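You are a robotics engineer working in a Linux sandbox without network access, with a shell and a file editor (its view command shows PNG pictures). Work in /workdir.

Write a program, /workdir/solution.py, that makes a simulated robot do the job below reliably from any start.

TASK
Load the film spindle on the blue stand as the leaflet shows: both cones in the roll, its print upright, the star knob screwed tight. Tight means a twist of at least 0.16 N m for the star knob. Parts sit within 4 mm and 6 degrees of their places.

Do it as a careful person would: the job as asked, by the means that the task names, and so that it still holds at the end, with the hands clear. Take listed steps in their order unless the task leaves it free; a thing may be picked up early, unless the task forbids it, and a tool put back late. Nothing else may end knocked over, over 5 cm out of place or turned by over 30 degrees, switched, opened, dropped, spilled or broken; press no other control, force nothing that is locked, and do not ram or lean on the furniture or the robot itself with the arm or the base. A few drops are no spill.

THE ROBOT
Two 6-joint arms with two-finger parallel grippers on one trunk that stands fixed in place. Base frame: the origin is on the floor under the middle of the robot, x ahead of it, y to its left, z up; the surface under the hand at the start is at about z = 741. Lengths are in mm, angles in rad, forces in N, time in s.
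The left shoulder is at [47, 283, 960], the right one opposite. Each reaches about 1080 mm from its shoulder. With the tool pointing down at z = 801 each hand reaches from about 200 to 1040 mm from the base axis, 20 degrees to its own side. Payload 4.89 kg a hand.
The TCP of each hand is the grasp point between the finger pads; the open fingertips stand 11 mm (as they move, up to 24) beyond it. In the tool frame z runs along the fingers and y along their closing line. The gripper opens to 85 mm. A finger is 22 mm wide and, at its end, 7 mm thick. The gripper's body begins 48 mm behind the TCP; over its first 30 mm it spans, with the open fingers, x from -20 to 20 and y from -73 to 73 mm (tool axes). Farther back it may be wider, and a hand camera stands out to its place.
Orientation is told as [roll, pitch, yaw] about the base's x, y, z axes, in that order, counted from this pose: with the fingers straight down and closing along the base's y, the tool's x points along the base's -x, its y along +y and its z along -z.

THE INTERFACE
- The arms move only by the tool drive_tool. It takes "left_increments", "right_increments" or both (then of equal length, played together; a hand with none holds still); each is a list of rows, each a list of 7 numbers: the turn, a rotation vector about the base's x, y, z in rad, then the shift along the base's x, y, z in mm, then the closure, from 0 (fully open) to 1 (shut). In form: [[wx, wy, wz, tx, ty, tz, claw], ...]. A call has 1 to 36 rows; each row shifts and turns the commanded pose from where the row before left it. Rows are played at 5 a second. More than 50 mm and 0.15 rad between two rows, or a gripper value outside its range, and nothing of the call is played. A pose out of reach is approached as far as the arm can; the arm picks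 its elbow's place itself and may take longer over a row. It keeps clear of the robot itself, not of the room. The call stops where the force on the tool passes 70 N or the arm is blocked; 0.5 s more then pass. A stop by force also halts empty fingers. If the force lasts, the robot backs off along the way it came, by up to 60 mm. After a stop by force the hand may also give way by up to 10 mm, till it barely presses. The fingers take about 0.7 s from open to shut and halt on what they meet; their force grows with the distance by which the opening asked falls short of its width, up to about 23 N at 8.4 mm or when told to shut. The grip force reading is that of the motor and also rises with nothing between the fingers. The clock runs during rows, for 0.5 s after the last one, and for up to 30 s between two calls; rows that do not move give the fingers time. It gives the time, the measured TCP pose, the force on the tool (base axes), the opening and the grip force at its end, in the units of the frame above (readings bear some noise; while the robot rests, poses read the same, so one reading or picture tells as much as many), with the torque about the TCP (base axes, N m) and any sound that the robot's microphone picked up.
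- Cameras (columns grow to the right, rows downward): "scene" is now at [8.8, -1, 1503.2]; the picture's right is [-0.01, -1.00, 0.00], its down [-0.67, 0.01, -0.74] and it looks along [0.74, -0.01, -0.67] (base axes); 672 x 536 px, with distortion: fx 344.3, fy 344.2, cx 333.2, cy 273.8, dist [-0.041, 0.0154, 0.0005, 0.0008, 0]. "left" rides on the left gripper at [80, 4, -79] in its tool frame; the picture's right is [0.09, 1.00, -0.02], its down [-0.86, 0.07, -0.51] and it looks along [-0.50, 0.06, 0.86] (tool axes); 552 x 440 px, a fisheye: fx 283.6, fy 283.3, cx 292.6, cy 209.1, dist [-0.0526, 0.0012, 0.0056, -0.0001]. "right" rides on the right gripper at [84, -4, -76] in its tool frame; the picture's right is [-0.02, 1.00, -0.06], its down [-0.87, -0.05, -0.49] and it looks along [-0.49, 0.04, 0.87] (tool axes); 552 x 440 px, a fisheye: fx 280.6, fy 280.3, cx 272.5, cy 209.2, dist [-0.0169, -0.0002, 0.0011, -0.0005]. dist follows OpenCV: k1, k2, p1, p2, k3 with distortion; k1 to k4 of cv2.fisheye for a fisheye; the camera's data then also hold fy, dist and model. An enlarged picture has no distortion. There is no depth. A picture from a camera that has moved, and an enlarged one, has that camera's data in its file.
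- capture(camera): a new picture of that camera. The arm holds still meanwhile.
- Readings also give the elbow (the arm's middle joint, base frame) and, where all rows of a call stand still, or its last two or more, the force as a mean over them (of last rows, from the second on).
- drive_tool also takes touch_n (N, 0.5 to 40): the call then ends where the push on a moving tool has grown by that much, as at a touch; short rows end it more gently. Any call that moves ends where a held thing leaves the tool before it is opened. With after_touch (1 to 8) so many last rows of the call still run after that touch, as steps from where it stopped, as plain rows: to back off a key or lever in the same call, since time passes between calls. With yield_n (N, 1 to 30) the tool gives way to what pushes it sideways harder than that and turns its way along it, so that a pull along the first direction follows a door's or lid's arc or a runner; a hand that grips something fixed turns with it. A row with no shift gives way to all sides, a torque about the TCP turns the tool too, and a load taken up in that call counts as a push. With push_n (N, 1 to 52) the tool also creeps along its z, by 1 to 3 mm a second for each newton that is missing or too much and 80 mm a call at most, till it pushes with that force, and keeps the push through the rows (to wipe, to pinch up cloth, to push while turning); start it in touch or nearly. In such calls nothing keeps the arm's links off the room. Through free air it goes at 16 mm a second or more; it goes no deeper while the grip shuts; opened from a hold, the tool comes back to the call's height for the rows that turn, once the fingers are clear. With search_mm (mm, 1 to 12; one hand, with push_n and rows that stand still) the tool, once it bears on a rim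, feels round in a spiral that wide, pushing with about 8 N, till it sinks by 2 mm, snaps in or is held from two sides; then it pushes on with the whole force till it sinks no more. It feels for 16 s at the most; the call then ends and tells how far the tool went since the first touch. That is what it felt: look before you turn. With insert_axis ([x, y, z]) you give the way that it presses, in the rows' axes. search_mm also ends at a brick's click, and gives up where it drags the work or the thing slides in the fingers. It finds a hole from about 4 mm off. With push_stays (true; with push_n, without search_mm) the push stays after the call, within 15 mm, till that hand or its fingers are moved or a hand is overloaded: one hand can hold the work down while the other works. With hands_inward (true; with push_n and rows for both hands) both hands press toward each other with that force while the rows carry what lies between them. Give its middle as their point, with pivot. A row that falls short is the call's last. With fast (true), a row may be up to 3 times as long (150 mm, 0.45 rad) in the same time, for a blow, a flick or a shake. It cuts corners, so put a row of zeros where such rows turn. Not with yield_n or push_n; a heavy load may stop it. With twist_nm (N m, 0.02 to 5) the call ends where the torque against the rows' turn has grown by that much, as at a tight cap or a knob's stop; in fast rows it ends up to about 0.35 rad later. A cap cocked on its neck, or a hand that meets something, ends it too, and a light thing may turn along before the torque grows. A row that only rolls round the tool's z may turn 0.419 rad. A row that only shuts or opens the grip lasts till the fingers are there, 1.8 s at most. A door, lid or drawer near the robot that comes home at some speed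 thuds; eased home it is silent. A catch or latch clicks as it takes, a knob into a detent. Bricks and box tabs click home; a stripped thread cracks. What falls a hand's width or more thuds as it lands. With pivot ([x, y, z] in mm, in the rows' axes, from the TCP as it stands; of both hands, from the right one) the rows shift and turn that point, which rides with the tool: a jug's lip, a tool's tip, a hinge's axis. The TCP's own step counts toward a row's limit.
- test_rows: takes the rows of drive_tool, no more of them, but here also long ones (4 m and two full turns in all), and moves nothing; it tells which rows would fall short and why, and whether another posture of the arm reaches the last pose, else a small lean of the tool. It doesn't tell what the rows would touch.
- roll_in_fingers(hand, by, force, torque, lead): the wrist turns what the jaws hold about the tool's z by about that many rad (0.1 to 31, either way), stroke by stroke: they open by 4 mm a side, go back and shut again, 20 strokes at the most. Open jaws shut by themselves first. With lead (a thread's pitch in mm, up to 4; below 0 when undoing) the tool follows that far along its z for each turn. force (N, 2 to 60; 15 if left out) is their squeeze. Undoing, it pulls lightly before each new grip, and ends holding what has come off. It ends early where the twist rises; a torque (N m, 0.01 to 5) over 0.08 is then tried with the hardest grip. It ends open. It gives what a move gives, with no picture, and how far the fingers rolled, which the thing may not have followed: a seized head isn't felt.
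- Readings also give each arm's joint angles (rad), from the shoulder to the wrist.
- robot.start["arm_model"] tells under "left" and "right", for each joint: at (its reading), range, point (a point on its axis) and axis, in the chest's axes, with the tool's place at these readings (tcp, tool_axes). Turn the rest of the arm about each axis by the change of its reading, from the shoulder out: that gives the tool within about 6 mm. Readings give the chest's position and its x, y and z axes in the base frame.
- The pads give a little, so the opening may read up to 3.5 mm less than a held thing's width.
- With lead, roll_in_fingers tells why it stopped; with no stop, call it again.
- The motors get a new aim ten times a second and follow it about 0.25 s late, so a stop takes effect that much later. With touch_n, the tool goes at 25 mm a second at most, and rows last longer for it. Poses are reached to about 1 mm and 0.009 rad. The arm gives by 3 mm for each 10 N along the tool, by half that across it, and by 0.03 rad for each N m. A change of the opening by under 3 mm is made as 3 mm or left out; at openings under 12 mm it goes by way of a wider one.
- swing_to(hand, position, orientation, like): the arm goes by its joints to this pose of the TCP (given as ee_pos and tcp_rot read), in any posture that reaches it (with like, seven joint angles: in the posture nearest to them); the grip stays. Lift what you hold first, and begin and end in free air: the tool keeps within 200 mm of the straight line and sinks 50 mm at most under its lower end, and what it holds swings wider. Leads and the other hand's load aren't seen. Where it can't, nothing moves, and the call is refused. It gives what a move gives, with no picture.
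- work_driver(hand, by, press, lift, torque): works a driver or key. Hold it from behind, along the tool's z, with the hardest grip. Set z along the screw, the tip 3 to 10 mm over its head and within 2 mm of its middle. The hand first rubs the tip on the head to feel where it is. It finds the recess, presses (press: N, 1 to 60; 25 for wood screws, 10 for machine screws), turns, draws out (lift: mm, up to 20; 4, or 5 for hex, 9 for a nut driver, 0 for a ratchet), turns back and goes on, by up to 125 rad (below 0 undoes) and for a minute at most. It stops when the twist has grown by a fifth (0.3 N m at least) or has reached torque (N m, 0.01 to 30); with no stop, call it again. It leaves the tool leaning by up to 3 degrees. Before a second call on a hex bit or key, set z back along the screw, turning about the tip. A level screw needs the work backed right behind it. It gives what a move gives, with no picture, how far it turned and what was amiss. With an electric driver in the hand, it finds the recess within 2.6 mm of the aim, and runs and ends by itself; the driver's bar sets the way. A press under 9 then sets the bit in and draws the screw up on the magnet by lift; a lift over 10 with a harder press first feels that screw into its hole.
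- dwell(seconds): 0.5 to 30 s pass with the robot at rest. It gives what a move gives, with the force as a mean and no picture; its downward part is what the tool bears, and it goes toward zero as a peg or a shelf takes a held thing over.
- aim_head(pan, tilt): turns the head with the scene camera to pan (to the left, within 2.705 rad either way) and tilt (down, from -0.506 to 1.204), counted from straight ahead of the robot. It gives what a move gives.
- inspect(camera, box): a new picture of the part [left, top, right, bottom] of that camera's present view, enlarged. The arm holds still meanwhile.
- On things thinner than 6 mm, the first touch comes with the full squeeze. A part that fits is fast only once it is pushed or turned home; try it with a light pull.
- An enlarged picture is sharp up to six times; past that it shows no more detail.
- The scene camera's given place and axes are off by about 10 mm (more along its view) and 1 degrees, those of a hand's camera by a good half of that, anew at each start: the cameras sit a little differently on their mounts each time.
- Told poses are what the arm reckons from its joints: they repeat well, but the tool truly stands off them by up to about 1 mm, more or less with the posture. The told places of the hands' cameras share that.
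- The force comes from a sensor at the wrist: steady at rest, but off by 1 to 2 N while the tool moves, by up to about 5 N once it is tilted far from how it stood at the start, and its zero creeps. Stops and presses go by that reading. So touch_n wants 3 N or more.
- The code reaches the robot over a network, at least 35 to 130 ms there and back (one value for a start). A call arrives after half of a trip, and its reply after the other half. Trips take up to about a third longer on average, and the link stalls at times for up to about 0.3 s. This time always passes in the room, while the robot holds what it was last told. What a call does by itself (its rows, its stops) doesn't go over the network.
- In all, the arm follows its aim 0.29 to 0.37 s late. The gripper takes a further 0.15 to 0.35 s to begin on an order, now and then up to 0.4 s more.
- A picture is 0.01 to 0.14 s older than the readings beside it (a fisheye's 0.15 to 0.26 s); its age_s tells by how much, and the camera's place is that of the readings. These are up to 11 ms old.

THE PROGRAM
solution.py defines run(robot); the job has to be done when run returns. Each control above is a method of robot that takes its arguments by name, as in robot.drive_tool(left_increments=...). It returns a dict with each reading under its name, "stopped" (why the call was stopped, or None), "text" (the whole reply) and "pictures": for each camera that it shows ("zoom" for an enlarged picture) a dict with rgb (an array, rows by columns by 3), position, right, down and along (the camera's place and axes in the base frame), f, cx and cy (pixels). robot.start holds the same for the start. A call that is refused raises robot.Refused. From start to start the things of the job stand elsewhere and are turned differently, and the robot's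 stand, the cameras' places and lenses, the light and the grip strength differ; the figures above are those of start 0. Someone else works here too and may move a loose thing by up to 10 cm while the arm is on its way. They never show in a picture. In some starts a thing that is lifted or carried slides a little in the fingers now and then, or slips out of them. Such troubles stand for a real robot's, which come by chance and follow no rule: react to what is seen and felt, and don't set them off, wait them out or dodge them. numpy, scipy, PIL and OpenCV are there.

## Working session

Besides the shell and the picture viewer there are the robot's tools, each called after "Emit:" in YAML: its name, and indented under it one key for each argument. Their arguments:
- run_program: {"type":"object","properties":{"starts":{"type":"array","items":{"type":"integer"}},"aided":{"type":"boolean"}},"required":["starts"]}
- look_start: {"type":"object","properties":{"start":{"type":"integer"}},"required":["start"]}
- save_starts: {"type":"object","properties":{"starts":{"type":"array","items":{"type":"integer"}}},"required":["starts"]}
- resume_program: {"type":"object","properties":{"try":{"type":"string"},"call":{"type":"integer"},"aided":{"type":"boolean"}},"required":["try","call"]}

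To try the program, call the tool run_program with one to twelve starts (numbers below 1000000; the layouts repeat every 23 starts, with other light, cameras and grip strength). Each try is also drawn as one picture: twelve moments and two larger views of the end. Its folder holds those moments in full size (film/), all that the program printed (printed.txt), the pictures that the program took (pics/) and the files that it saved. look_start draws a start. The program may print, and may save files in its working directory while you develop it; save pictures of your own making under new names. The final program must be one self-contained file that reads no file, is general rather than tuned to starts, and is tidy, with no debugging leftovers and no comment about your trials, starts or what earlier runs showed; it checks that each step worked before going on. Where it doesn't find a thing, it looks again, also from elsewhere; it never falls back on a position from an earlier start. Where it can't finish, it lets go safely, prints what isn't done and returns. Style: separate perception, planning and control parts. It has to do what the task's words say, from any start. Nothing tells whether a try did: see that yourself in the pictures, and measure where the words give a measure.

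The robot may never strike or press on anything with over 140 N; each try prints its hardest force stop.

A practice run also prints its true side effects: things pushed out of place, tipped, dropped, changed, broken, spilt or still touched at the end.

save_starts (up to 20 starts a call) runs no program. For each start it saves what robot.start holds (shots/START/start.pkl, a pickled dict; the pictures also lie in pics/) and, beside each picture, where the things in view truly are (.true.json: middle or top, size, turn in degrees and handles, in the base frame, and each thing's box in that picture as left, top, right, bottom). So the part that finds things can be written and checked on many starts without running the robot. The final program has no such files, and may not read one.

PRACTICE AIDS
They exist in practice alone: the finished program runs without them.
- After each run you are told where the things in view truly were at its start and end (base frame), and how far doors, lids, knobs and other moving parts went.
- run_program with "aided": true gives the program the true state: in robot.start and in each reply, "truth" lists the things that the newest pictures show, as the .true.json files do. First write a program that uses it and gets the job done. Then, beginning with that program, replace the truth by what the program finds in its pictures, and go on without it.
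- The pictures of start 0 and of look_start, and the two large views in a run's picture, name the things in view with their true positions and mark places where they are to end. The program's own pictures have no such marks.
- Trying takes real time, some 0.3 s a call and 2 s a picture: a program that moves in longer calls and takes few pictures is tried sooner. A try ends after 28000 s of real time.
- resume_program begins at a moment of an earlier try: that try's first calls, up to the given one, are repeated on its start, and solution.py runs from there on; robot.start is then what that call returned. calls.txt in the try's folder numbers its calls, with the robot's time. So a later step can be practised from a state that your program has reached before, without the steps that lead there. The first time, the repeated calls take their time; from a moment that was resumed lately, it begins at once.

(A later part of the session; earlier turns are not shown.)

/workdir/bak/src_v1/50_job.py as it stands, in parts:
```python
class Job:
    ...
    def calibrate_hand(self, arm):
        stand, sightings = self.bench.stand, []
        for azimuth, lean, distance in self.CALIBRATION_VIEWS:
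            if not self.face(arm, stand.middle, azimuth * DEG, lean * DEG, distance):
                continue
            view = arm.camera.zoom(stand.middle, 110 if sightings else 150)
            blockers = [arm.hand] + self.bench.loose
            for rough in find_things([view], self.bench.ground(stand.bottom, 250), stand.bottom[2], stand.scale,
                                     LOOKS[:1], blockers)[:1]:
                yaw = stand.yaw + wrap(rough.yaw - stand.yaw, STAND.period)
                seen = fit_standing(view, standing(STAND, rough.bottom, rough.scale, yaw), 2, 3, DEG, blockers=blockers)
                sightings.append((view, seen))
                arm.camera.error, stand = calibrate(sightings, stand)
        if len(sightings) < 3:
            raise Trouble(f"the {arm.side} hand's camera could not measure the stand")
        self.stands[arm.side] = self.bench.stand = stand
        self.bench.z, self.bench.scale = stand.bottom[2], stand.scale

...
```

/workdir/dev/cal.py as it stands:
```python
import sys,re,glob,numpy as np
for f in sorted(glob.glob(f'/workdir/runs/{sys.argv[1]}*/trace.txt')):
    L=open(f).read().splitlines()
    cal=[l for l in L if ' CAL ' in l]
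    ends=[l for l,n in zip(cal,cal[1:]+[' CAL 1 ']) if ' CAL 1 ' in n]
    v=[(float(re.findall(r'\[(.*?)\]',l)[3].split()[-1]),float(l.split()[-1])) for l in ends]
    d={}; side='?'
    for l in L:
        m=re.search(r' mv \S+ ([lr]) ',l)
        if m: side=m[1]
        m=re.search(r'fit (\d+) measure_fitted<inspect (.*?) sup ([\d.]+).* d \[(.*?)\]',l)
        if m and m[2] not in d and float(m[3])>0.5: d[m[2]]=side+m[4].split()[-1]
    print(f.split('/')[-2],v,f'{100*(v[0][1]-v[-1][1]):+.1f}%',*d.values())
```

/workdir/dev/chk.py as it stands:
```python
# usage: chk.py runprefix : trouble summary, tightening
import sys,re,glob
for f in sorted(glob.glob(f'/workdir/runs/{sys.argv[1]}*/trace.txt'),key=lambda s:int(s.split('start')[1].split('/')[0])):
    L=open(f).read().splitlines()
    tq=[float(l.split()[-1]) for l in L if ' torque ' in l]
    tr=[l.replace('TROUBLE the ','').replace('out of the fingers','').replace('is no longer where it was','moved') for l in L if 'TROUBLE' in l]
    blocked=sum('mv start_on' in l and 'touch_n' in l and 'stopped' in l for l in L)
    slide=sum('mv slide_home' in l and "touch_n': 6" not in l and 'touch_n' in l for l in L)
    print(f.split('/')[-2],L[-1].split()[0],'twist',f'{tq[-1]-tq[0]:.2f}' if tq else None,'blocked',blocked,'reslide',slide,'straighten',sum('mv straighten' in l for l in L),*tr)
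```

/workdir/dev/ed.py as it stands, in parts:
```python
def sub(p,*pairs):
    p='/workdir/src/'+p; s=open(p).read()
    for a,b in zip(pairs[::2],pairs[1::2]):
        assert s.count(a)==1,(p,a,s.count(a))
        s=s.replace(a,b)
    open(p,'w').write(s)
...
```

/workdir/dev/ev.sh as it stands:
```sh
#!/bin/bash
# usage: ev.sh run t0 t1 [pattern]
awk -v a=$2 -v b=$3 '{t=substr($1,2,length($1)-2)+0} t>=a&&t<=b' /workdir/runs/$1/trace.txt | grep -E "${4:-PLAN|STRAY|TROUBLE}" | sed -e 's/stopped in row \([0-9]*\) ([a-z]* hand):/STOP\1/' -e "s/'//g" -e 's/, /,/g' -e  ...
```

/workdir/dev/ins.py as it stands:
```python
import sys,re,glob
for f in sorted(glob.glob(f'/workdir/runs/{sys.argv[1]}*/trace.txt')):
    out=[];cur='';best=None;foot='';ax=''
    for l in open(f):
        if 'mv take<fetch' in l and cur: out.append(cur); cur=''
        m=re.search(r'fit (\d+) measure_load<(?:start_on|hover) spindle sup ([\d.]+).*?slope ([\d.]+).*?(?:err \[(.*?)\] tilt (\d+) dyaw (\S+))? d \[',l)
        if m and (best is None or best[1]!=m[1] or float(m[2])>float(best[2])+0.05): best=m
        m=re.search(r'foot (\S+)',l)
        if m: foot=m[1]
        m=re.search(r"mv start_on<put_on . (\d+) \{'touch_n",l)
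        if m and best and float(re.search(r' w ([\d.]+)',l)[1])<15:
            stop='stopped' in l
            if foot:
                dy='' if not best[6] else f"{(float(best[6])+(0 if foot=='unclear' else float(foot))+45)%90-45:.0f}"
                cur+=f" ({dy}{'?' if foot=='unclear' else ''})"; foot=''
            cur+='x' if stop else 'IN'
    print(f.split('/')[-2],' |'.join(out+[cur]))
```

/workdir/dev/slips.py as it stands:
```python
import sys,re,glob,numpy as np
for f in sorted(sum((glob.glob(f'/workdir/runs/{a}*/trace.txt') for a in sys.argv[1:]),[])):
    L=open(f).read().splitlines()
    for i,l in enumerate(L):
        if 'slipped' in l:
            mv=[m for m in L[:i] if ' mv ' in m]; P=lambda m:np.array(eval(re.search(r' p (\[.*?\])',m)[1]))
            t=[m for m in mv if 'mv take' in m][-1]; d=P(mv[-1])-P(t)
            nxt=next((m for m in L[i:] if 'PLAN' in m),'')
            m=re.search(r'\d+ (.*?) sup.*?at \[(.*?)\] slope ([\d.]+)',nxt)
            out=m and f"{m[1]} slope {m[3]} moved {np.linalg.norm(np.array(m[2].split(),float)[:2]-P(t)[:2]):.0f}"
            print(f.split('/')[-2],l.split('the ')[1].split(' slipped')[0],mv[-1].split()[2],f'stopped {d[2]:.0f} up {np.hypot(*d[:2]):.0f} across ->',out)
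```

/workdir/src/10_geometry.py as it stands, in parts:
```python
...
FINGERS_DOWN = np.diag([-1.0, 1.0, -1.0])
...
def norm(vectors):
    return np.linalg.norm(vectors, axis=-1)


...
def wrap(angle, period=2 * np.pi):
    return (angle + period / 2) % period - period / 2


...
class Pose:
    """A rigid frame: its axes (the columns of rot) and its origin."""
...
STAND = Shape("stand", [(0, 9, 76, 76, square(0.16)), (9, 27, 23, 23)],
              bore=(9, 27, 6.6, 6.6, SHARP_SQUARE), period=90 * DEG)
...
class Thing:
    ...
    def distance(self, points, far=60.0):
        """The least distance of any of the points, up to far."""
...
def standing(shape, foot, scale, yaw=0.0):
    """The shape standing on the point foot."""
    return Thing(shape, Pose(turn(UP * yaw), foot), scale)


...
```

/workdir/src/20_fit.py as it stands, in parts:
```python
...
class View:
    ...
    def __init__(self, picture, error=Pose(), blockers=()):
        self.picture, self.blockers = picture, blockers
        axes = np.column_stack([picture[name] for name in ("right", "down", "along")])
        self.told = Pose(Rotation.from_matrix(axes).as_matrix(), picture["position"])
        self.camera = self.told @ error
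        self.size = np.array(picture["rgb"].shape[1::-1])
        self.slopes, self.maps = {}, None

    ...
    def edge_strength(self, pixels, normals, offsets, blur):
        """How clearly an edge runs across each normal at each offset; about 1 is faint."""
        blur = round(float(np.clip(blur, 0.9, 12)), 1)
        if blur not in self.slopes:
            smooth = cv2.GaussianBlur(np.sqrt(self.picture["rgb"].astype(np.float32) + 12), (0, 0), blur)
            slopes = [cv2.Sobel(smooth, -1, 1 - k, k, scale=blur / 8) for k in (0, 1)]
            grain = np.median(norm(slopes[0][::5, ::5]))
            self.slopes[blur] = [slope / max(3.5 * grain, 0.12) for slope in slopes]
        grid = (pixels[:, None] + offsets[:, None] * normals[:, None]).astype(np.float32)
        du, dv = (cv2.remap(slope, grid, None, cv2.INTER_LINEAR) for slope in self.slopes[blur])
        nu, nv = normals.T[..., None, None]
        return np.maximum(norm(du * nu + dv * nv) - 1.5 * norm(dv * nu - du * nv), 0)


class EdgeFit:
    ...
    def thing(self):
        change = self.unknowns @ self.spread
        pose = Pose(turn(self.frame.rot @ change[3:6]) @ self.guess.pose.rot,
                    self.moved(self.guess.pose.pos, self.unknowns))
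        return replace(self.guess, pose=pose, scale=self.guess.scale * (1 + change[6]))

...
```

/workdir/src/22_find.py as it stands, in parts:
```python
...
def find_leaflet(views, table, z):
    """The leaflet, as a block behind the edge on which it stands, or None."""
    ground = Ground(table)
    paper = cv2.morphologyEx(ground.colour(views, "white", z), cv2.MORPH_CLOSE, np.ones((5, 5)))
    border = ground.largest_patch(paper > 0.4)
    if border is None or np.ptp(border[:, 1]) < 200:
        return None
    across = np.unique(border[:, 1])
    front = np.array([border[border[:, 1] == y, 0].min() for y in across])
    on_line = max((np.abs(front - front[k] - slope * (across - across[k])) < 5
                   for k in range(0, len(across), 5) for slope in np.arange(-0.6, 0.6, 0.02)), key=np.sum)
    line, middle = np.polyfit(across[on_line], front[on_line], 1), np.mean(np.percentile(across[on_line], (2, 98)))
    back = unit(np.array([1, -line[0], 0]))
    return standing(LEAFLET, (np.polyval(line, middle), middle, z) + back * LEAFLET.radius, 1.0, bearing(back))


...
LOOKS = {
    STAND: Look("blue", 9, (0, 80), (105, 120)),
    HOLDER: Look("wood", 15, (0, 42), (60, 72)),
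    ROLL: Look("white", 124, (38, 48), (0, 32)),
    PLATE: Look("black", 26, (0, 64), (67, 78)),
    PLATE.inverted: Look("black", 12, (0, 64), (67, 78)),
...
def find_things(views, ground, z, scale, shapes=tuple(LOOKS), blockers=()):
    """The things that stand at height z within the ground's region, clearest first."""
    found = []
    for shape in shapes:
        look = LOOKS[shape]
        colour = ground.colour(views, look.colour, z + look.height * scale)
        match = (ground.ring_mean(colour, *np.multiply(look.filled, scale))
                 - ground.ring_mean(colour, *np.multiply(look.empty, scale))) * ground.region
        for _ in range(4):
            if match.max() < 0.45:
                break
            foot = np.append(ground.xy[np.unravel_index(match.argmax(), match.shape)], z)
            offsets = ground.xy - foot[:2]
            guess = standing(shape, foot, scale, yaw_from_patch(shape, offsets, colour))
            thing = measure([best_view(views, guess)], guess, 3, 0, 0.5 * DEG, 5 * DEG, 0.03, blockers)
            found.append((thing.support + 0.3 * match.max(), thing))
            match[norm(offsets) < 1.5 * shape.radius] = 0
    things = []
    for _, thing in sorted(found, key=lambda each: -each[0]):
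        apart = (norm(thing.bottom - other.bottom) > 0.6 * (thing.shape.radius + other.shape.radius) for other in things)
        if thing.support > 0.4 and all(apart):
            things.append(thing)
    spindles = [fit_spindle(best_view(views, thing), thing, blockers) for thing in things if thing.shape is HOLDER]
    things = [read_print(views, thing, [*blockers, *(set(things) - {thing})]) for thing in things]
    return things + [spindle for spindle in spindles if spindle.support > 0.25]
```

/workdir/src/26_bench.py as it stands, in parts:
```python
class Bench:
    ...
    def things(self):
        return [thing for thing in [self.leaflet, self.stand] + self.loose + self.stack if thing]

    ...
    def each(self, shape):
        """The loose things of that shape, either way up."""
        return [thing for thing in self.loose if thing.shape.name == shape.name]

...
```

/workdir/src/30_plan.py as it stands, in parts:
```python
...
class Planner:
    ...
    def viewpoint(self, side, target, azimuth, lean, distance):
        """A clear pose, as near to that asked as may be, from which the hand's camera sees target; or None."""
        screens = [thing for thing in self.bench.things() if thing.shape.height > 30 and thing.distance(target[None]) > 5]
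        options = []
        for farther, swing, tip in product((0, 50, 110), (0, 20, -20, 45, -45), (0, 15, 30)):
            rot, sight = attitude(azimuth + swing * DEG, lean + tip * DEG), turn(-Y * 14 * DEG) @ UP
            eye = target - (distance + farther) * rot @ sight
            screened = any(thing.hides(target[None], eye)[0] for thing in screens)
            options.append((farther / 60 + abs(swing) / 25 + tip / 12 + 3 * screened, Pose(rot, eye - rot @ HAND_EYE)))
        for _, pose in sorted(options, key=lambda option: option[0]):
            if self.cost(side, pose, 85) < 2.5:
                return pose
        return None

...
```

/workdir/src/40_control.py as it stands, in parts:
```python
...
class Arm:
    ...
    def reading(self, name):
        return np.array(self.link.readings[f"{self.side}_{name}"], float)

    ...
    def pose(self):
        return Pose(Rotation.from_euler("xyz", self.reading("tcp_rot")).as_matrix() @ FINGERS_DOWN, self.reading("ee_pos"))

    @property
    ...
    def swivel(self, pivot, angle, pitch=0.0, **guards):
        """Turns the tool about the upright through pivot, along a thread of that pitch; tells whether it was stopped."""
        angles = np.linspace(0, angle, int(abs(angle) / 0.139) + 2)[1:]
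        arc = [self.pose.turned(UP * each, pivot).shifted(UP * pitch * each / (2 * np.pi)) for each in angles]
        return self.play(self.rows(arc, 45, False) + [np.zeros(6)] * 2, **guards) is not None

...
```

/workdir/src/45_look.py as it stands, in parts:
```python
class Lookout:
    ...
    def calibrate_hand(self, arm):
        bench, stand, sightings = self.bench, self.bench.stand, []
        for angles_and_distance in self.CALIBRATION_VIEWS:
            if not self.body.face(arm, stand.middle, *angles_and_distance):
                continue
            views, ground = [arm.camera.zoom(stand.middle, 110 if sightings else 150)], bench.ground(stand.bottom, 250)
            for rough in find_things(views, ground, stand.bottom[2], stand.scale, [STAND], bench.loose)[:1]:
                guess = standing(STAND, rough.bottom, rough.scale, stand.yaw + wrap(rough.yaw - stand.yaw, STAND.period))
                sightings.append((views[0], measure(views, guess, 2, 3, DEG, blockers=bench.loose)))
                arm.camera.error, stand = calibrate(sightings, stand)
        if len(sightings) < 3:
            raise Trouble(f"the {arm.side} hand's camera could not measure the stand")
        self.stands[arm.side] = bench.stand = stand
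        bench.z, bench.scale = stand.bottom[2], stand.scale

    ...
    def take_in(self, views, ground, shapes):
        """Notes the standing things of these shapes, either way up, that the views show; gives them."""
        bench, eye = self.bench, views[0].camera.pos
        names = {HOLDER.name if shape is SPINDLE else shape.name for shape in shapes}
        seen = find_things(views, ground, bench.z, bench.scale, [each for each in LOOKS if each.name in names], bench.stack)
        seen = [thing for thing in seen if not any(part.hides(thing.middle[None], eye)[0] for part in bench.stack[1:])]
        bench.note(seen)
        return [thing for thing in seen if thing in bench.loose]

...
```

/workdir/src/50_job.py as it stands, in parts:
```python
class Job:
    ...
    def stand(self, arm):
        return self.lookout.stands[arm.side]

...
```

```bash
cd /workdir/dev && cat > e_.py <<'EOF'
from ed import *
sub('22_find.py','''        apart = (norm(thing.bottom - other.bottom) > 0.6 * (thing.shape.radius + other.shape.radius) for other in things)
''','''        apart = (norm(thing.bottom - other.bottom) > 0.6 * (thing.shape.radius + other.shape.radius)
                 for other in things)
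''','''front[k] - slope * (across''','''front[k] - skew * (across''','''for slope in np.arange(-0.6''','''for skew in np.arange(-0.6''')
sub('20_fit.py','''        self.slopes, self.maps = {}, None''','''        self.gradients, self.maps = {}, None''',
'''blur not in self.slopes:''','''blur not in self.gradients:''',
'''            slopes = [cv2''','''            gradients = [cv2''','''norm(slopes[0]''','''norm(gradients[0]''',
'''self.slopes[blur] = [slope / max(3.5 * grain, 0.12) for slope in slopes]''','''self.gradients[blur] = [gradient / max(3.5 * grain, 0.12) for gradient in gradients]''',
'''cv2.remap(slope, grid, None, cv2.INTER_LINEAR) for slope in self.slopes[blur]''','''cv2.remap(gradient, grid, None, cv2.INTER_LINEAR) for gradient in self.gradients[blur]''')
sub('30_plan.py','''        screens = [thing for thing in self.bench.things() if thing.shape.height > 30 and thing.distance(target[None]) > 5]
''','''        screens = [thing for thing in self.bench.things()
                   if thing.shape.height > 30 and thing.distance(target[None]) > 5]
''')
sub('40_control.py','''        return Pose(Rotation.from_euler("xyz", self.reading("tcp_rot")).as_matrix() @ FINGERS_DOWN, self.reading("ee_pos"))
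''','''        rot = Rotation.from_euler("xyz", self.reading("tcp_rot")).as_matrix()
        return Pose(rot @ FINGERS_DOWN, self.reading("ee_pos"))
''','''"""Turns the tool about the upright through pivot, along a thread of that pitch; tells whether it was stopped."""''',
'''"""Turns the tool about the upright through pivot, along a thread of that pitch; tells if it was stopped."""''')
sub('45_look.py','''                guess = standing(STAND, rough.bottom, rough.scale, stand.yaw + wrap(rough.yaw - stand.yaw, STAND.period))
''','''                yaw = stand.yaw + wrap(rough.yaw - stand.yaw, STAND.period)
                guess = standing(STAND, rough.bottom, rough.scale, yaw)
''','''        seen = find_things(views, ground, bench.z, bench.scale, [each for each in LOOKS if each.name in names], bench.stack)
''','''        sought = [shape for shape in LOOKS if shape.name in names]
        seen = find_things(views, ground, bench.z, bench.scale, sought, bench.stack)
''')
EOF
python3 e_.py && cd .. && ./build.sh dev/hooks.py && awk 'length>120{print FILENAME":"FNR": "$0}' src/*.py; mkdir -p bak/src_v2 && cp src/*.py bak/src_v2/
```

```text
1998 solution.py
```

Emit:
run_program:
  starts: [73,80,81,82,83,84,85,86,87,88,92,93]

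```text
start 73: the program ran to its end; ended at 874 s after 397 calls; force stops 0; side effects: none; picture: runs/032_start73/film.png
truly, at the start (base frame, mm): 
truly, at the end (base frame, mm): spindle middle [851.0, -5.0, 855.0], turned 48.0 degrees; brass pulley middle [851.0, -6.0, 777.0], turned -87.0 degrees; side plate middle [851.0, -6.0, 803.0], turned -165.0 degrees; printed film roll middle [852.0, -6.0, 861.0], turned 98.0 degrees; side plate middle [851.0, -6.0, 920.0], turned -68.0 degrees; red brake disc middle [851.0, -5.0, 943.0], turned -81.0 degrees; star knob middle [851.0, -5.0, 959.0], turned -36.0 degrees
Trouble: the film roll is no longer where it was.
Done: the spindle is loaded and the star knob is tight.

start 80: the program ran to its end; ended at 590 s after 254 calls; force stops 0; side effects: none; picture: runs/032_start80/film.png
truly, at the start (base frame, mm): spindle middle [751.0, 301.0, 860.0], turned 70.0 degrees; brass pulley middle [653.0, 302.0, 752.0], turned -50.0 degrees; side plate middle [695.0, 490.0, 765.0], turned -41.0 degrees; printed film roll middle [964.0, -132.0, 809.0], turned 85.0 degrees; side plate middle [755.0, -263.0, 765.0], turned -126.0 degrees; red brake disc middle [630.0, -125.0, 750.0], turned -125.0 degrees; star knob middle [722.0, -57.0, 756.0], turned 140.0 degrees; spindle holder middle [751.0, 301.0, 758.0], turned -107.0 degrees; loading stand middle [807.0, 113.0, 759.0], turned -84.0 degrees
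truly, at the end (base frame, mm): spindle middle [807.0, 113.0, 862.0], turned 92.0 degrees; brass pulley middle [807.0, 113.0, 785.0], turned -54.0 degrees; side plate middle [807.0, 113.0, 810.0], turned -60.0 degrees; printed film roll middle [808.0, 114.0, 868.0], turned 85.0 degrees; side plate middle [807.0, 113.0, 927.0], turned -116.0 degrees; red brake disc middle [807.0, 113.0, 950.0], turned -113.0 degrees; star knob middle [807.0, 113.0, 965.0], turned -80.0 degrees
Done: the spindle is loaded and the star knob is tight.

start 81: the program ran to its end; ended at 607 s after 260 calls; force stops 0; side effects: none; picture: runs/032_start81/film.png
truly, at the start (base frame, mm): spindle middle [879.0, 249.0, 860.0], turned 26.0 degrees; brass pulley middle [768.0, 216.0, 755.0], turned 152.0 degrees; side plate middle [705.0, 401.0, 768.0], turned 116.0 degrees; printed film roll middle [901.0, -135.0, 811.0], turned -146.0 degrees; side plate middle [711.0, -140.0, 768.0], turned -96.0 degrees; red brake disc middle [989.0, -9.0, 753.0], turned 55.0 degrees; star knob middle [589.0, 25.0, 759.0], turned -96.0 degrees
truly, at the end (base frame, mm): spindle middle [834.0, 36.0, 862.0], turned 37.0 degrees; brass pulley middle [834.0, 36.0, 787.0], turned 147.0 degrees; side plate middle [834.0, 37.0, 811.0], turned 97.0 degrees; printed film roll middle [834.0, 37.0, 868.0], turned -146.0 degrees; side plate middle [834.0, 37.0, 925.0], turned -100.0 degrees; red brake disc middle [834.0, 36.0, 947.0], turned 37.0 degrees; star knob middle [834.0, 36.0, 962.0], turned 167.0 degrees
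Done: the spindle is loaded and the star knob is tight.

start 82: the program ran to its end; ended at 609 s after 256 calls; force stops 0; side effects: none; picture: runs/032_start82/film.png
truly, at the start (base frame, mm): spindle middle [934.0, 165.0, 849.0], turned -101.0 degrees; brass pulley middle [761.0, 233.0, 745.0], turned -120.0 degrees; side plate middle [675.0, 352.0, 757.0], turned -165.0 degrees; printed film roll middle [922.0, -125.0, 800.0], turned 146.0 degrees; side plate middle [694.0, -323.0, 757.0], turned -96.0 degrees; red brake disc middle [800.0, -124.0, 743.0], turned 178.0 degrees; star knob middle [695.0, -126.0, 749.0], turned -96.0 degrees; loading stand middle [707.0, 67.0, 752.0], turned -120.0 degrees
truly, at the end (base frame, mm): spindle middle [707.0, 67.0, 851.0], turned -124.0 degrees; brass pulley middle [707.0, 67.0, 777.0], turned -144.0 degrees; side plate middle [707.0, 68.0, 801.0], turned 169.0 degrees; printed film roll middle [707.0, 68.0, 857.0], turned 138.0 degrees; side plate middle [707.0, 67.0, 913.0], turned -81.0 degrees; red brake disc middle [707.0, 67.0, 935.0], turned 175.0 degrees; star knob middle [707.0, 67.0, 950.0], turned -26.0 degrees
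Done: the spindle is loaded and the star knob is tight.

start 83: the program ran to its end; ended at 683 s after 293 calls; force stops 0; side effects: none; picture: runs/032_start83/film.png
truly, at the start (base frame, mm): 
truly, at the end (base frame, mm): spindle middle [771.0, -145.0, 860.0], turned 95.0 degrees; brass pulley middle [771.0, -144.0, 786.0], turned -176.0 degrees; side plate middle [771.0, -145.0, 810.0], turned 38.0 degrees; printed film roll middle [771.0, -145.0, 866.0], turned -179.0 degrees; side plate middle [771.0, -145.0, 922.0], turned -61.0 degrees; red brake disc middle [771.0, -145.0, 944.0], turned 40.0 degrees; star knob middle [771.0, -145.0, 959.0], turned -13.0 degrees
Trouble: the side plate slipped out of the fingers.
Done: the spindle is loaded and the star knob is tight.

start 84: the program ran to its end; ended at 738 s after 306 calls; force stops 0; side effects: none; picture: runs/032_start84/film.png
truly, at the start (base frame, mm): spindle middle [878.0, 215.0, 840.0], turned -101.0 degrees; brass pulley middle [987.0, 12.0, 738.0], turned -5.0 degrees; side plate middle [840.0, 413.0, 751.0], turned -118.0 degrees; printed film roll middle [905.0, -227.0, 793.0], turned 160.0 degrees; side plate middle [717.0, -331.0, 751.0], turned -61.0 degrees; red brake disc middle [600.0, 165.0, 736.0], turned -76.0 degrees; star knob middle [597.0, -163.0, 743.0], turned -26.0 degrees; spindle holder middle [878.0, 215.0, 745.0], turned -100.0 degrees; loading stand middle [739.0, -10.0, 746.0], turned -67.0 degrees
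truly, at the end (base frame, mm): spindle middle [739.0, -10.0, 842.0], turned -71.0 degrees; brass pulley middle [739.0, -10.0, 770.0], turned -10.0 degrees; side plate middle [739.0, -10.0, 793.0], turned -136.0 degrees; printed film roll middle [739.0, -9.0, 848.0], turned 159.0 degrees; side plate middle [739.0, -10.0, 903.0], turned -50.0 degrees; red brake disc middle [739.0, -10.0, 925.0], turned -88.0 degrees; star knob middle [739.0, -10.0, 939.0], turned 84.0 degrees
Trouble: the brass pulley slipped out of the fingers.
Done: the spindle is loaded and the star knob is tight.

start 85: the program ran to its end; ended at 639 s after 290 calls; force stops 0; side effects: none; picture: runs/032_start85/film.png
truly, at the start (base frame, mm): 
truly, at the end (base frame, mm): spindle middle [865.0, -55.0, 858.0], turned -109.0 degrees; brass pulley middle [866.0, -56.0, 782.0], turned -45.0 degrees; side plate middle [865.0, -55.0, 806.0], turned 126.0 degrees; printed film roll middle [865.0, -54.0, 864.0], turned -166.0 degrees; side plate middle [865.0, -55.0, 922.0], turned -69.0 degrees; red brake disc middle [865.0, -55.0, 945.0], turned -76.0 degrees; star knob middle [865.0, -55.0, 960.0], turned 157.0 degrees
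Done: the spindle is loaded and the star knob is tight.

start 86: the program ran to its end; ended at 598 s after 249 calls; force stops 0; side effects: none; picture: runs/032_start86/film.png
truly, at the start (base frame, mm): spindle middle [923.0, 127.0, 846.0], turned 82.0 degrees; brass pulley middle [685.0, 115.0, 739.0], turned -128.0 degrees; side plate middle [645.0, 289.0, 752.0], turned -119.0 degrees; printed film roll middle [876.0, -329.0, 796.0], turned -51.0 degrees; side plate middle [687.0, -318.0, 752.0], turned -120.0 degrees; red brake disc middle [577.0, -9.0, 737.0], turned -97.0 degrees; star knob middle [909.0, -132.0, 744.0], turned 103.0 degrees
truly, at the end (base frame, mm): spindle middle [780.0, -20.0, 847.0], turned 69.0 degrees; brass pulley middle [780.0, -21.0, 772.0], turned -132.0 degrees; side plate middle [780.0, -20.0, 796.0], turned -138.0 degrees; printed film roll middle [780.0, -20.0, 853.0], turned -38.0 degrees; side plate middle [780.0, -20.0, 911.0], turned -110.0 degrees; red brake disc middle [780.0, -20.0, 933.0], turned -102.0 degrees; star knob middle [780.0, -20.0, 948.0], turned 94.0 degrees
Done: the spindle is loaded and the star knob is tight.

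start 87: the program ran to its end; ended at 636 s after 260 calls; force stops 0; side effects: none; picture: runs/032_start87/film.png
truly, at the start (base frame, mm): 
truly, at the end (base frame, mm): spindle middle [783.0, 25.0, 848.0], turned -143.0 degrees; brass pulley middle [783.0, 25.0, 771.0], turned -62.0 degrees; side plate middle [783.0, 25.0, 796.0], turned 163.0 degrees; printed film roll middle [784.0, 26.0, 854.0], turned 136.0 degrees; side plate middle [783.0, 25.0, 911.0], turned -95.0 degrees; red brake disc middle [784.0, 25.0, 934.0], turned 121.0 degrees; star knob middle [783.0, 25.0, 949.0], turned -79.0 degrees
Done: the spindle is loaded and the star knob is tight.

start 88: the program ran to its end; ended at 682 s after 292 calls; force stops 0; side effects: none; picture: runs/032_start88/film.png
truly, at the start (base frame, mm): 
truly, at the end (base frame, mm): spindle middle [758.0, 80.0, 855.0], turned -130.0 degrees; brass pulley middle [758.0, 80.0, 780.0], turned -23.0 degrees; side plate middle [758.0, 80.0, 804.0], turned -23.0 degrees; printed film roll middle [758.0, 81.0, 861.0], turned -102.0 degrees; side plate middle [758.0, 80.0, 919.0], turned -71.0 degrees; red brake disc middle [758.0, 80.0, 941.0], turned 111.0 degrees; star knob middle [758.0, 80.0, 956.0], turned -76.0 degrees
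Trouble: the side plate slipped out of the fingers.
Trouble: the side plate slipped out of the fingers.
Done: the spindle is loaded and the star knob is tight.

start 92: the program ran to its end; ended at 657 s after 278 calls; force stops 0; side effects: none; picture: runs/032_start92/film.png
truly, at the start (base frame, mm): 
truly, at the end (base frame, mm): spindle middle [798.0, -111.0, 859.0], turned 51.0 degrees; brass pulley middle [799.0, -112.0, 781.0], turned 26.0 degrees; side plate middle [798.0, -112.0, 806.0], turned 7.0 degrees; printed film roll middle [799.0, -112.0, 865.0], turned 4.0 degrees; side plate middle [798.0, -111.0, 923.0], turned -77.0 degrees; red brake disc middle [798.0, -111.0, 947.0], turned -57.0 degrees; star knob middle [798.0, -111.0, 962.0], turned -40.0 degrees
Trouble: the brass pulley slipped out of the fingers.
Done: the spindle is loaded and the star knob is tight.

start 93: the program ran to its end; ended at 713 s after 328 calls; force stops 0; side effects: none; picture: runs/032_start93/film.png
truly, at the start (base frame, mm): 
truly, at the end (base frame, mm): spindle middle [879.0, -11.0, 847.0], turned 82.0 degrees; brass pulley middle [879.0, -11.0, 772.0], turned -29.0 degrees; side plate middle [879.0, -11.0, 796.0], turned 132.0 degrees; printed film roll middle [880.0, -12.0, 853.0], turned 14.0 degrees; side plate middle [879.0, -12.0, 910.0], turned -58.0 degrees; red brake disc middle [879.0, -11.0, 933.0], turned 38.0 degrees; star knob middle [879.0, -11.0, 948.0], turned -105.0 degrees
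Done: the spindle is loaded and the star knob is tight.
```

```bash
cd /workdir && python3 dev/chk.py 032 | cut -c1-160; python3 dev/ins.py 032 | awk '{printf "%s ", $2 $3 $4}'; echo; python3 dev/cal.py 032 | cut -d']' -f2; python3 dev/slips.py 032; dev/ev.sh 032_start73 70 140 "carry|TROUBLE" | awk -f dev/best.awk | cut -c1-150; dev/ev.sh 032_start73 100 900 | cut -c1-170; grep -c "mv screw_down" runs/032_*/trace.txt | cut -d/ -f2,3 | sed 's,/trace.txt,,' | tr '\n' ' '
```

```text
032_start73 [874] twist 0.27 blocked 1 reslide 0 straighten 9 [277] film roll moved
032_start80 [590] twist 0.27 blocked 0 reslide 0 straighten 0
032_start81 [607] twist 0.24 blocked 0 reslide 0 straighten 0
032_start82 [609] twist 0.28 blocked 0 reslide 0 straighten 0
032_start83 [683] twist 0.27 blocked 0 reslide 0 straighten 0 [179] side plate slipped 
032_start84 [738] twist 0.27 blocked 0 reslide 0 straighten 9 [189] brass pulley slipped 
032_start85 [639] twist 0.25 blocked 0 reslide 0 straighten 0
032_start86 [598] twist 0.26 blocked 0 reslide 0 straighten 0
032_start87 [636] twist 0.27 blocked 0 reslide 0 straighten 0
032_start88 [682] twist 0.25 blocked 0 reslide 0 straighten 0 [177] side plate slipped  [311] side plate slipped 
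032_start92 [657] twist 0.24 blocked 0 reslide 1 straighten 0 [134] brass pulley slipped 
032_start93 [713] twist 0.25 blocked 2 reslide 0 straighten 0
()x()IN| ()IN| ()IN| ()IN| ()IN| ()IN| ()IN| ()IN| ()IN| ()IN| ()IN| ()IN| 
 +0.5% l-0.2 l1. l0.1 r-0.9 r-0.2 l-0.2 r0.1
 +0.4% l0.8 l1.4 l0.7 r0.1 r0.8 l1. l1.6
 +0.4% l1.2 l1.6 l0.6 r-0.6 r0.1 r-0.1 l1.1
 -0.5% l0.2 l0.5 l-0.2 r0. r0.6 r0.3 r0.5
 +0.4% r0.5 r1. l0.7 r-1. r-0.1 r-0.2 r0.1
 +0.7% l0.9 l1.1 l0.5 r-0.7 r0.1 l0.6 r0.2
 -0.5% l0.6 r1. l0.2 r0.1 r1.2 r0.8 r1.1
 +0.0% l0.7 l1.3 l0.3 r0.2 r1.6 r0.9 r1.3
 +0.4% l0.7 l1. l0.2 r-0.7 r0.2 l0.3 r0.2
 -0.6% l0.6 l0.8 l-0.3 r0. r0.7 l-0.2 r1.
 -0.0% l0.9 r0.9 l0.3 r-0.5 r0.1 r0.1 r0.1
 -0.1% l0.6 r1.8 l0.2 r0.5 r1.1 l0.3 r1.9
032_start83 side plate travel<carry stopped 232 up 0 across -> side plate~ slope 0.1 moved 8
032_start84 brass pulley travel<carry stopped 134 up 0 across -> brass pulley slope 1.1 moved 7
032_start88 side plate travel<carry stopped 131 up 1 across -> side plate~ slope 0.3 moved 13
032_start88 side plate travel<carry stopped 162 up 0 across -> side plate slope 0.1 moved 38
032_start92 brass pulley travel<carry stopped 124 up 0 across -> brass pulley slope 1.4 moved 5
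[82] mv carry_low<carry l 7 p [899.0,180.4,896.7] r [0.005,-0.731,-0.005] F [-0.7,4.3,-3.4] Tz -0.42 w 13.6 
[82] fit 17 measure_load<carry_low spindle sup 0.82 at [905.6 180.7 789.1] slope 1.2>-175 yaw -21.0 d [-0.8 0.1 1.7]
[90] mv carry_low<carry l 21 {touch_n: 4} p [842.6,-4.6,894.2] r [0.0,-0.728,-0.304] F [-1.4,4.1,-2.7] Tz -0.33 w 13.6 
[168] PLAN fitting 26 pulley sup 0.78 at [680.1 27.1 738. ] slope 0.1>152 -> 0.8 left pulley lean 42 az -15 spot 0 to pulley at [850.8 -5.4 771.1] slope 0.0>0 az -15
[217] PLAN fitting 32 plate~ sup 0.69 at [708.6 333.4 738. ] slope 0.5>136 -> 0.8 left plate~ lean 42 az 0 spot 0 to plate~ at [850.8 -5.4 783. ] slope 0.0>0 az -15
[265] PLAN fitting 38 roll sup 0.56 at [900.5 -250.9 738. ] slope 0.5>110 -> 0.8 right roll lean 42 az 0 spot 1 to roll at [850.8 -5.4 796.9] slope 0.0>0 az 15
[277] TROUBLE the roll is no longer where it was
[303] STRAY [45,46] [808.6 -224.7 804.5] roll sup 0.80 at [803.1 -222.2 737.6] slope 0.2>31 
[303] PLAN fitting 46 roll sup 0.80 at [803.1 -222.2 737.6] slope 0.2>31 -> 0.8 right roll lean 42 az 15 spot 1 to roll at [850.8 -5.4 796.9] slope 0.0>0 az 15
[351] PLAN fitting 51 plate sup 0.78 at [761.7 -364.3 738. ] slope 0.6>130 -> 0.4 right plate lean 20 az 0 spot 0 to plate at [850.8 -5.4 900.4] slope 0.0>0 az 15
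[391] PLAN fitting 57 red disc sup 0.93 at [726.6 191.6 738. ] slope 0.0>114 -> 0.4 left red disc lean 20 az -15 spot 0 to red disc at [850.8 -5.4 938.6] slope 0.0>0 az -
[428] PLAN fitting 63 knob sup 0.93 at [688.1 -233.2 738. ] slope 0.1>155 yaw -15.2 -> 0.4 right knob lean 20 az 15 spot 0 to knob at [850.8 -5.4 947.2] slope 0.0>0 yaw -
032_start73:0 032_start80:0 032_start81:0 032_start82:0 032_start83:0 032_start84:0 032_start85:0 032_start86:0 032_start87:0 032_start88:0 032_start92:0 032_start93:0 
```

```bash
cd /workdir && for s in 73 84; do dev/ev.sh 032_start$s 95 175 "inspect spindle|mv straighten|slide_home" | awk -f dev/best.awk | cut -c1-150; done; for f in runs/03[02]_*/trace.txt; do grep -m1 "measure_fitted<inspect spindle" $f | sed 's/.*slope \([^ ]*\).*/\1/' ; done | tr '\n' ' '; echo; for f in runs/03[02]_*/trace.txt; do grep -c "mv turn_in" $f; done | tr '\n' ' '; grep -m1 -h stroke runs/032_start93/trace.txt; grep -h stroke runs/032_start93/trace.txt | tail -1
```

```text
[109] mv slide_home<put_on l 5 {touch_n: 6} p [849.0,-4.7,856.8] r [-0.012,-0.714,-0.168] F [-1.4,3.9,-0.1] Tz -0.26 w 13.6 STOP5 the 
[117] fit 22 measure_fitted<inspect spindle sup 0.88 at [850.1 -5.7 750.5] slope 2.8>91 yaw -38.4 d [-0.2 -0. -0.2]
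[121] mv straighten<inspect l 6 {touch_n: 4} p [847.7,4.4,981.1] r [0.002,-0.35,-0.524] F [-0.9,1.6,0.1] Tz -0.02 w 85.3 
[124] mv straighten<inspect l 3 p [847.8,4.4,981.0] r [0.002,-0.35,-0.524] F [-1.2,1.7,0.2] Tz -0.01 w 9.2 
[126] mv straighten<inspect l 7 p [847.8,-4.1,981.1] r [0.003,-0.349,-0.523] F [-1.0,2.6,0.0] Tz -0.06 w 9.2 
[133] fit 23 measure_fitted<inspect spindle sup 0.83 at [850.2 -5.7 750.5] slope 1.7>-172 yaw -38.4 d [-0.1 -0.1 -0.2]
[138] mv straighten<inspect l 7 {touch_n: 4} p [843.2,-5.2,980.8] r [0.002,-0.349,-0.52] F [-1.2,1.8,0.4] Tz -0.02 w 84.7 
[140] mv straighten<inspect l 3 p [843.1,-5.3,980.8] r [0.002,-0.349,-0.518] F [-1.2,2.0,0.4] Tz -0.05 w 9.2 
[142] mv straighten<inspect l 6 p [847.9,-4.9,981.1] r [0.0,-0.347,-0.518] F [-1.5,2.2,0.1] Tz -0.05 w 9.2 
[149] fit 24 measure_fitted<inspect spindle sup 0.89 at [850.2 -5.4 750.3] slope 1.6>122 yaw -38.4 d [0. 0.2 -0.4]
[154] mv straighten<inspect l 7 {touch_n: 4} p [845.2,-0.1,981.1] r [0.002,-0.353,-0.522] F [-1.0,1.7,0.6] Tz -0.01 w 85.3 
[156] mv straighten<inspect l 3 p [845.2,-0.1,981.2] r [0.004,-0.353,-0.522] F [-0.4,1.7,0.5] Tz -0.05 w 9.2 
[158] mv straighten<inspect l 6 p [848.2,-4.3,981.2] r [-0.003,-0.347,-0.518] F [-1.2,1.8,0.0] Tz -0.02 w 9.2 
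[106] mv slide_home<put_on l 5 {touch_n: 6} p [732.9,-9.8,844.6] r [-0.011,-0.704,0.071] F [0.1,0.3,1.7] Tz -0.03 w 12.9 STOP5 the 
[114] fit 20 measure_fitted<inspect spindle sup 0.82 at [738.9 -10.3 742.9] slope 1.8>66 yaw 22.5 d [-0.1 -0.3 0.9]
[120] mv straighten<inspect l 6 {touch_n: 4} p [741.2,-5.4,957.1] r [0.003,-0.003,-0.396] F [0.4,0.1,0.1] Tz -0.01 w 84.7 
[122] mv straighten<inspect l 3 p [741.2,-5.5,957.0] r [0.002,-0.003,-0.396] F [-0.1,-0.3,0.2] Tz -0.02 w 8.7 
[124] mv straighten<inspect l 6 p [739.3,-9.6,957.0] r [0.0,0.003,-0.396] F [0.4,0.9,0.1] Tz 0.0 w 8.4 
[132] fit 21 measure_fitted<inspect spindle sup 0.80 at [739.2 -10. 742.1] slope 1.4>-159 yaw 22.5 d [0.1 0.1 0.1]
[137] mv straighten<inspect l 7 {touch_n: 4} p [735.3,-11.2,957.1] r [0.003,0.004,-0.396] F [0.0,-0.6,-0.2] Tz -0.01 w 85.1 
[140] mv straighten<inspect l 3 p [735.4,-11.1,956.7] r [0.001,0.004,-0.396] F [0.2,-0.2,0.3] Tz 0.0 w 8.4 
[142] mv straighten<inspect l 6 p [738.9,-10.1,956.7] r [0.004,0.0,-0.405] F [-0.5,0.0,0.2] Tz 0.0 w 8.4 
[150] fit 22 measure_fitted<inspect spindle sup 0.83 at [739.1 -10. 742.4] slope 1.4>134 yaw 22.5 d [0. 0. 0.4]
[155] mv straighten<inspect l 6 {touch_n: 4} p [736.4,-6.9,957.2] r [-0.004,-0.009,-0.398] F [0.5,-0.4,0.6] Tz 0.02 w 84.7 
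[158] mv straighten<inspect l 3 p [736.4,-6.9,957.3] r [-0.004,-0.009,-0.398] F [0.2,-0.2,0.5] Tz 0.02 w 8.4 
[160] mv straighten<inspect l 6 p [738.7,-10.2,957.3] r [0.002,0.004,-0.396] F [0.1,0.1,2.5] Tz 0.0 w 8.4 
0.5>162 1.2>153 0.9>153 0.7>148 0.6>150 0.6>145 0.8>141 0.5>97 0.9>26 1.2>168 0.6>-165 0.8>143 2.8>91 0.9>178 0.9>147 1.0>147 0.4>160 1.8>66 0.6>158 1.0>139 1.0>172 0.4>149 0.8>152 1.0>168 
15 8 10 9 9 21 10 9 0 9 11 11 23 9 10 9 11 10 15 8 10 9 9 21 [360]   stroke [ 20.   88.1 -31.9]
[661]   stroke [ 20.   88.1 -31.9]
```

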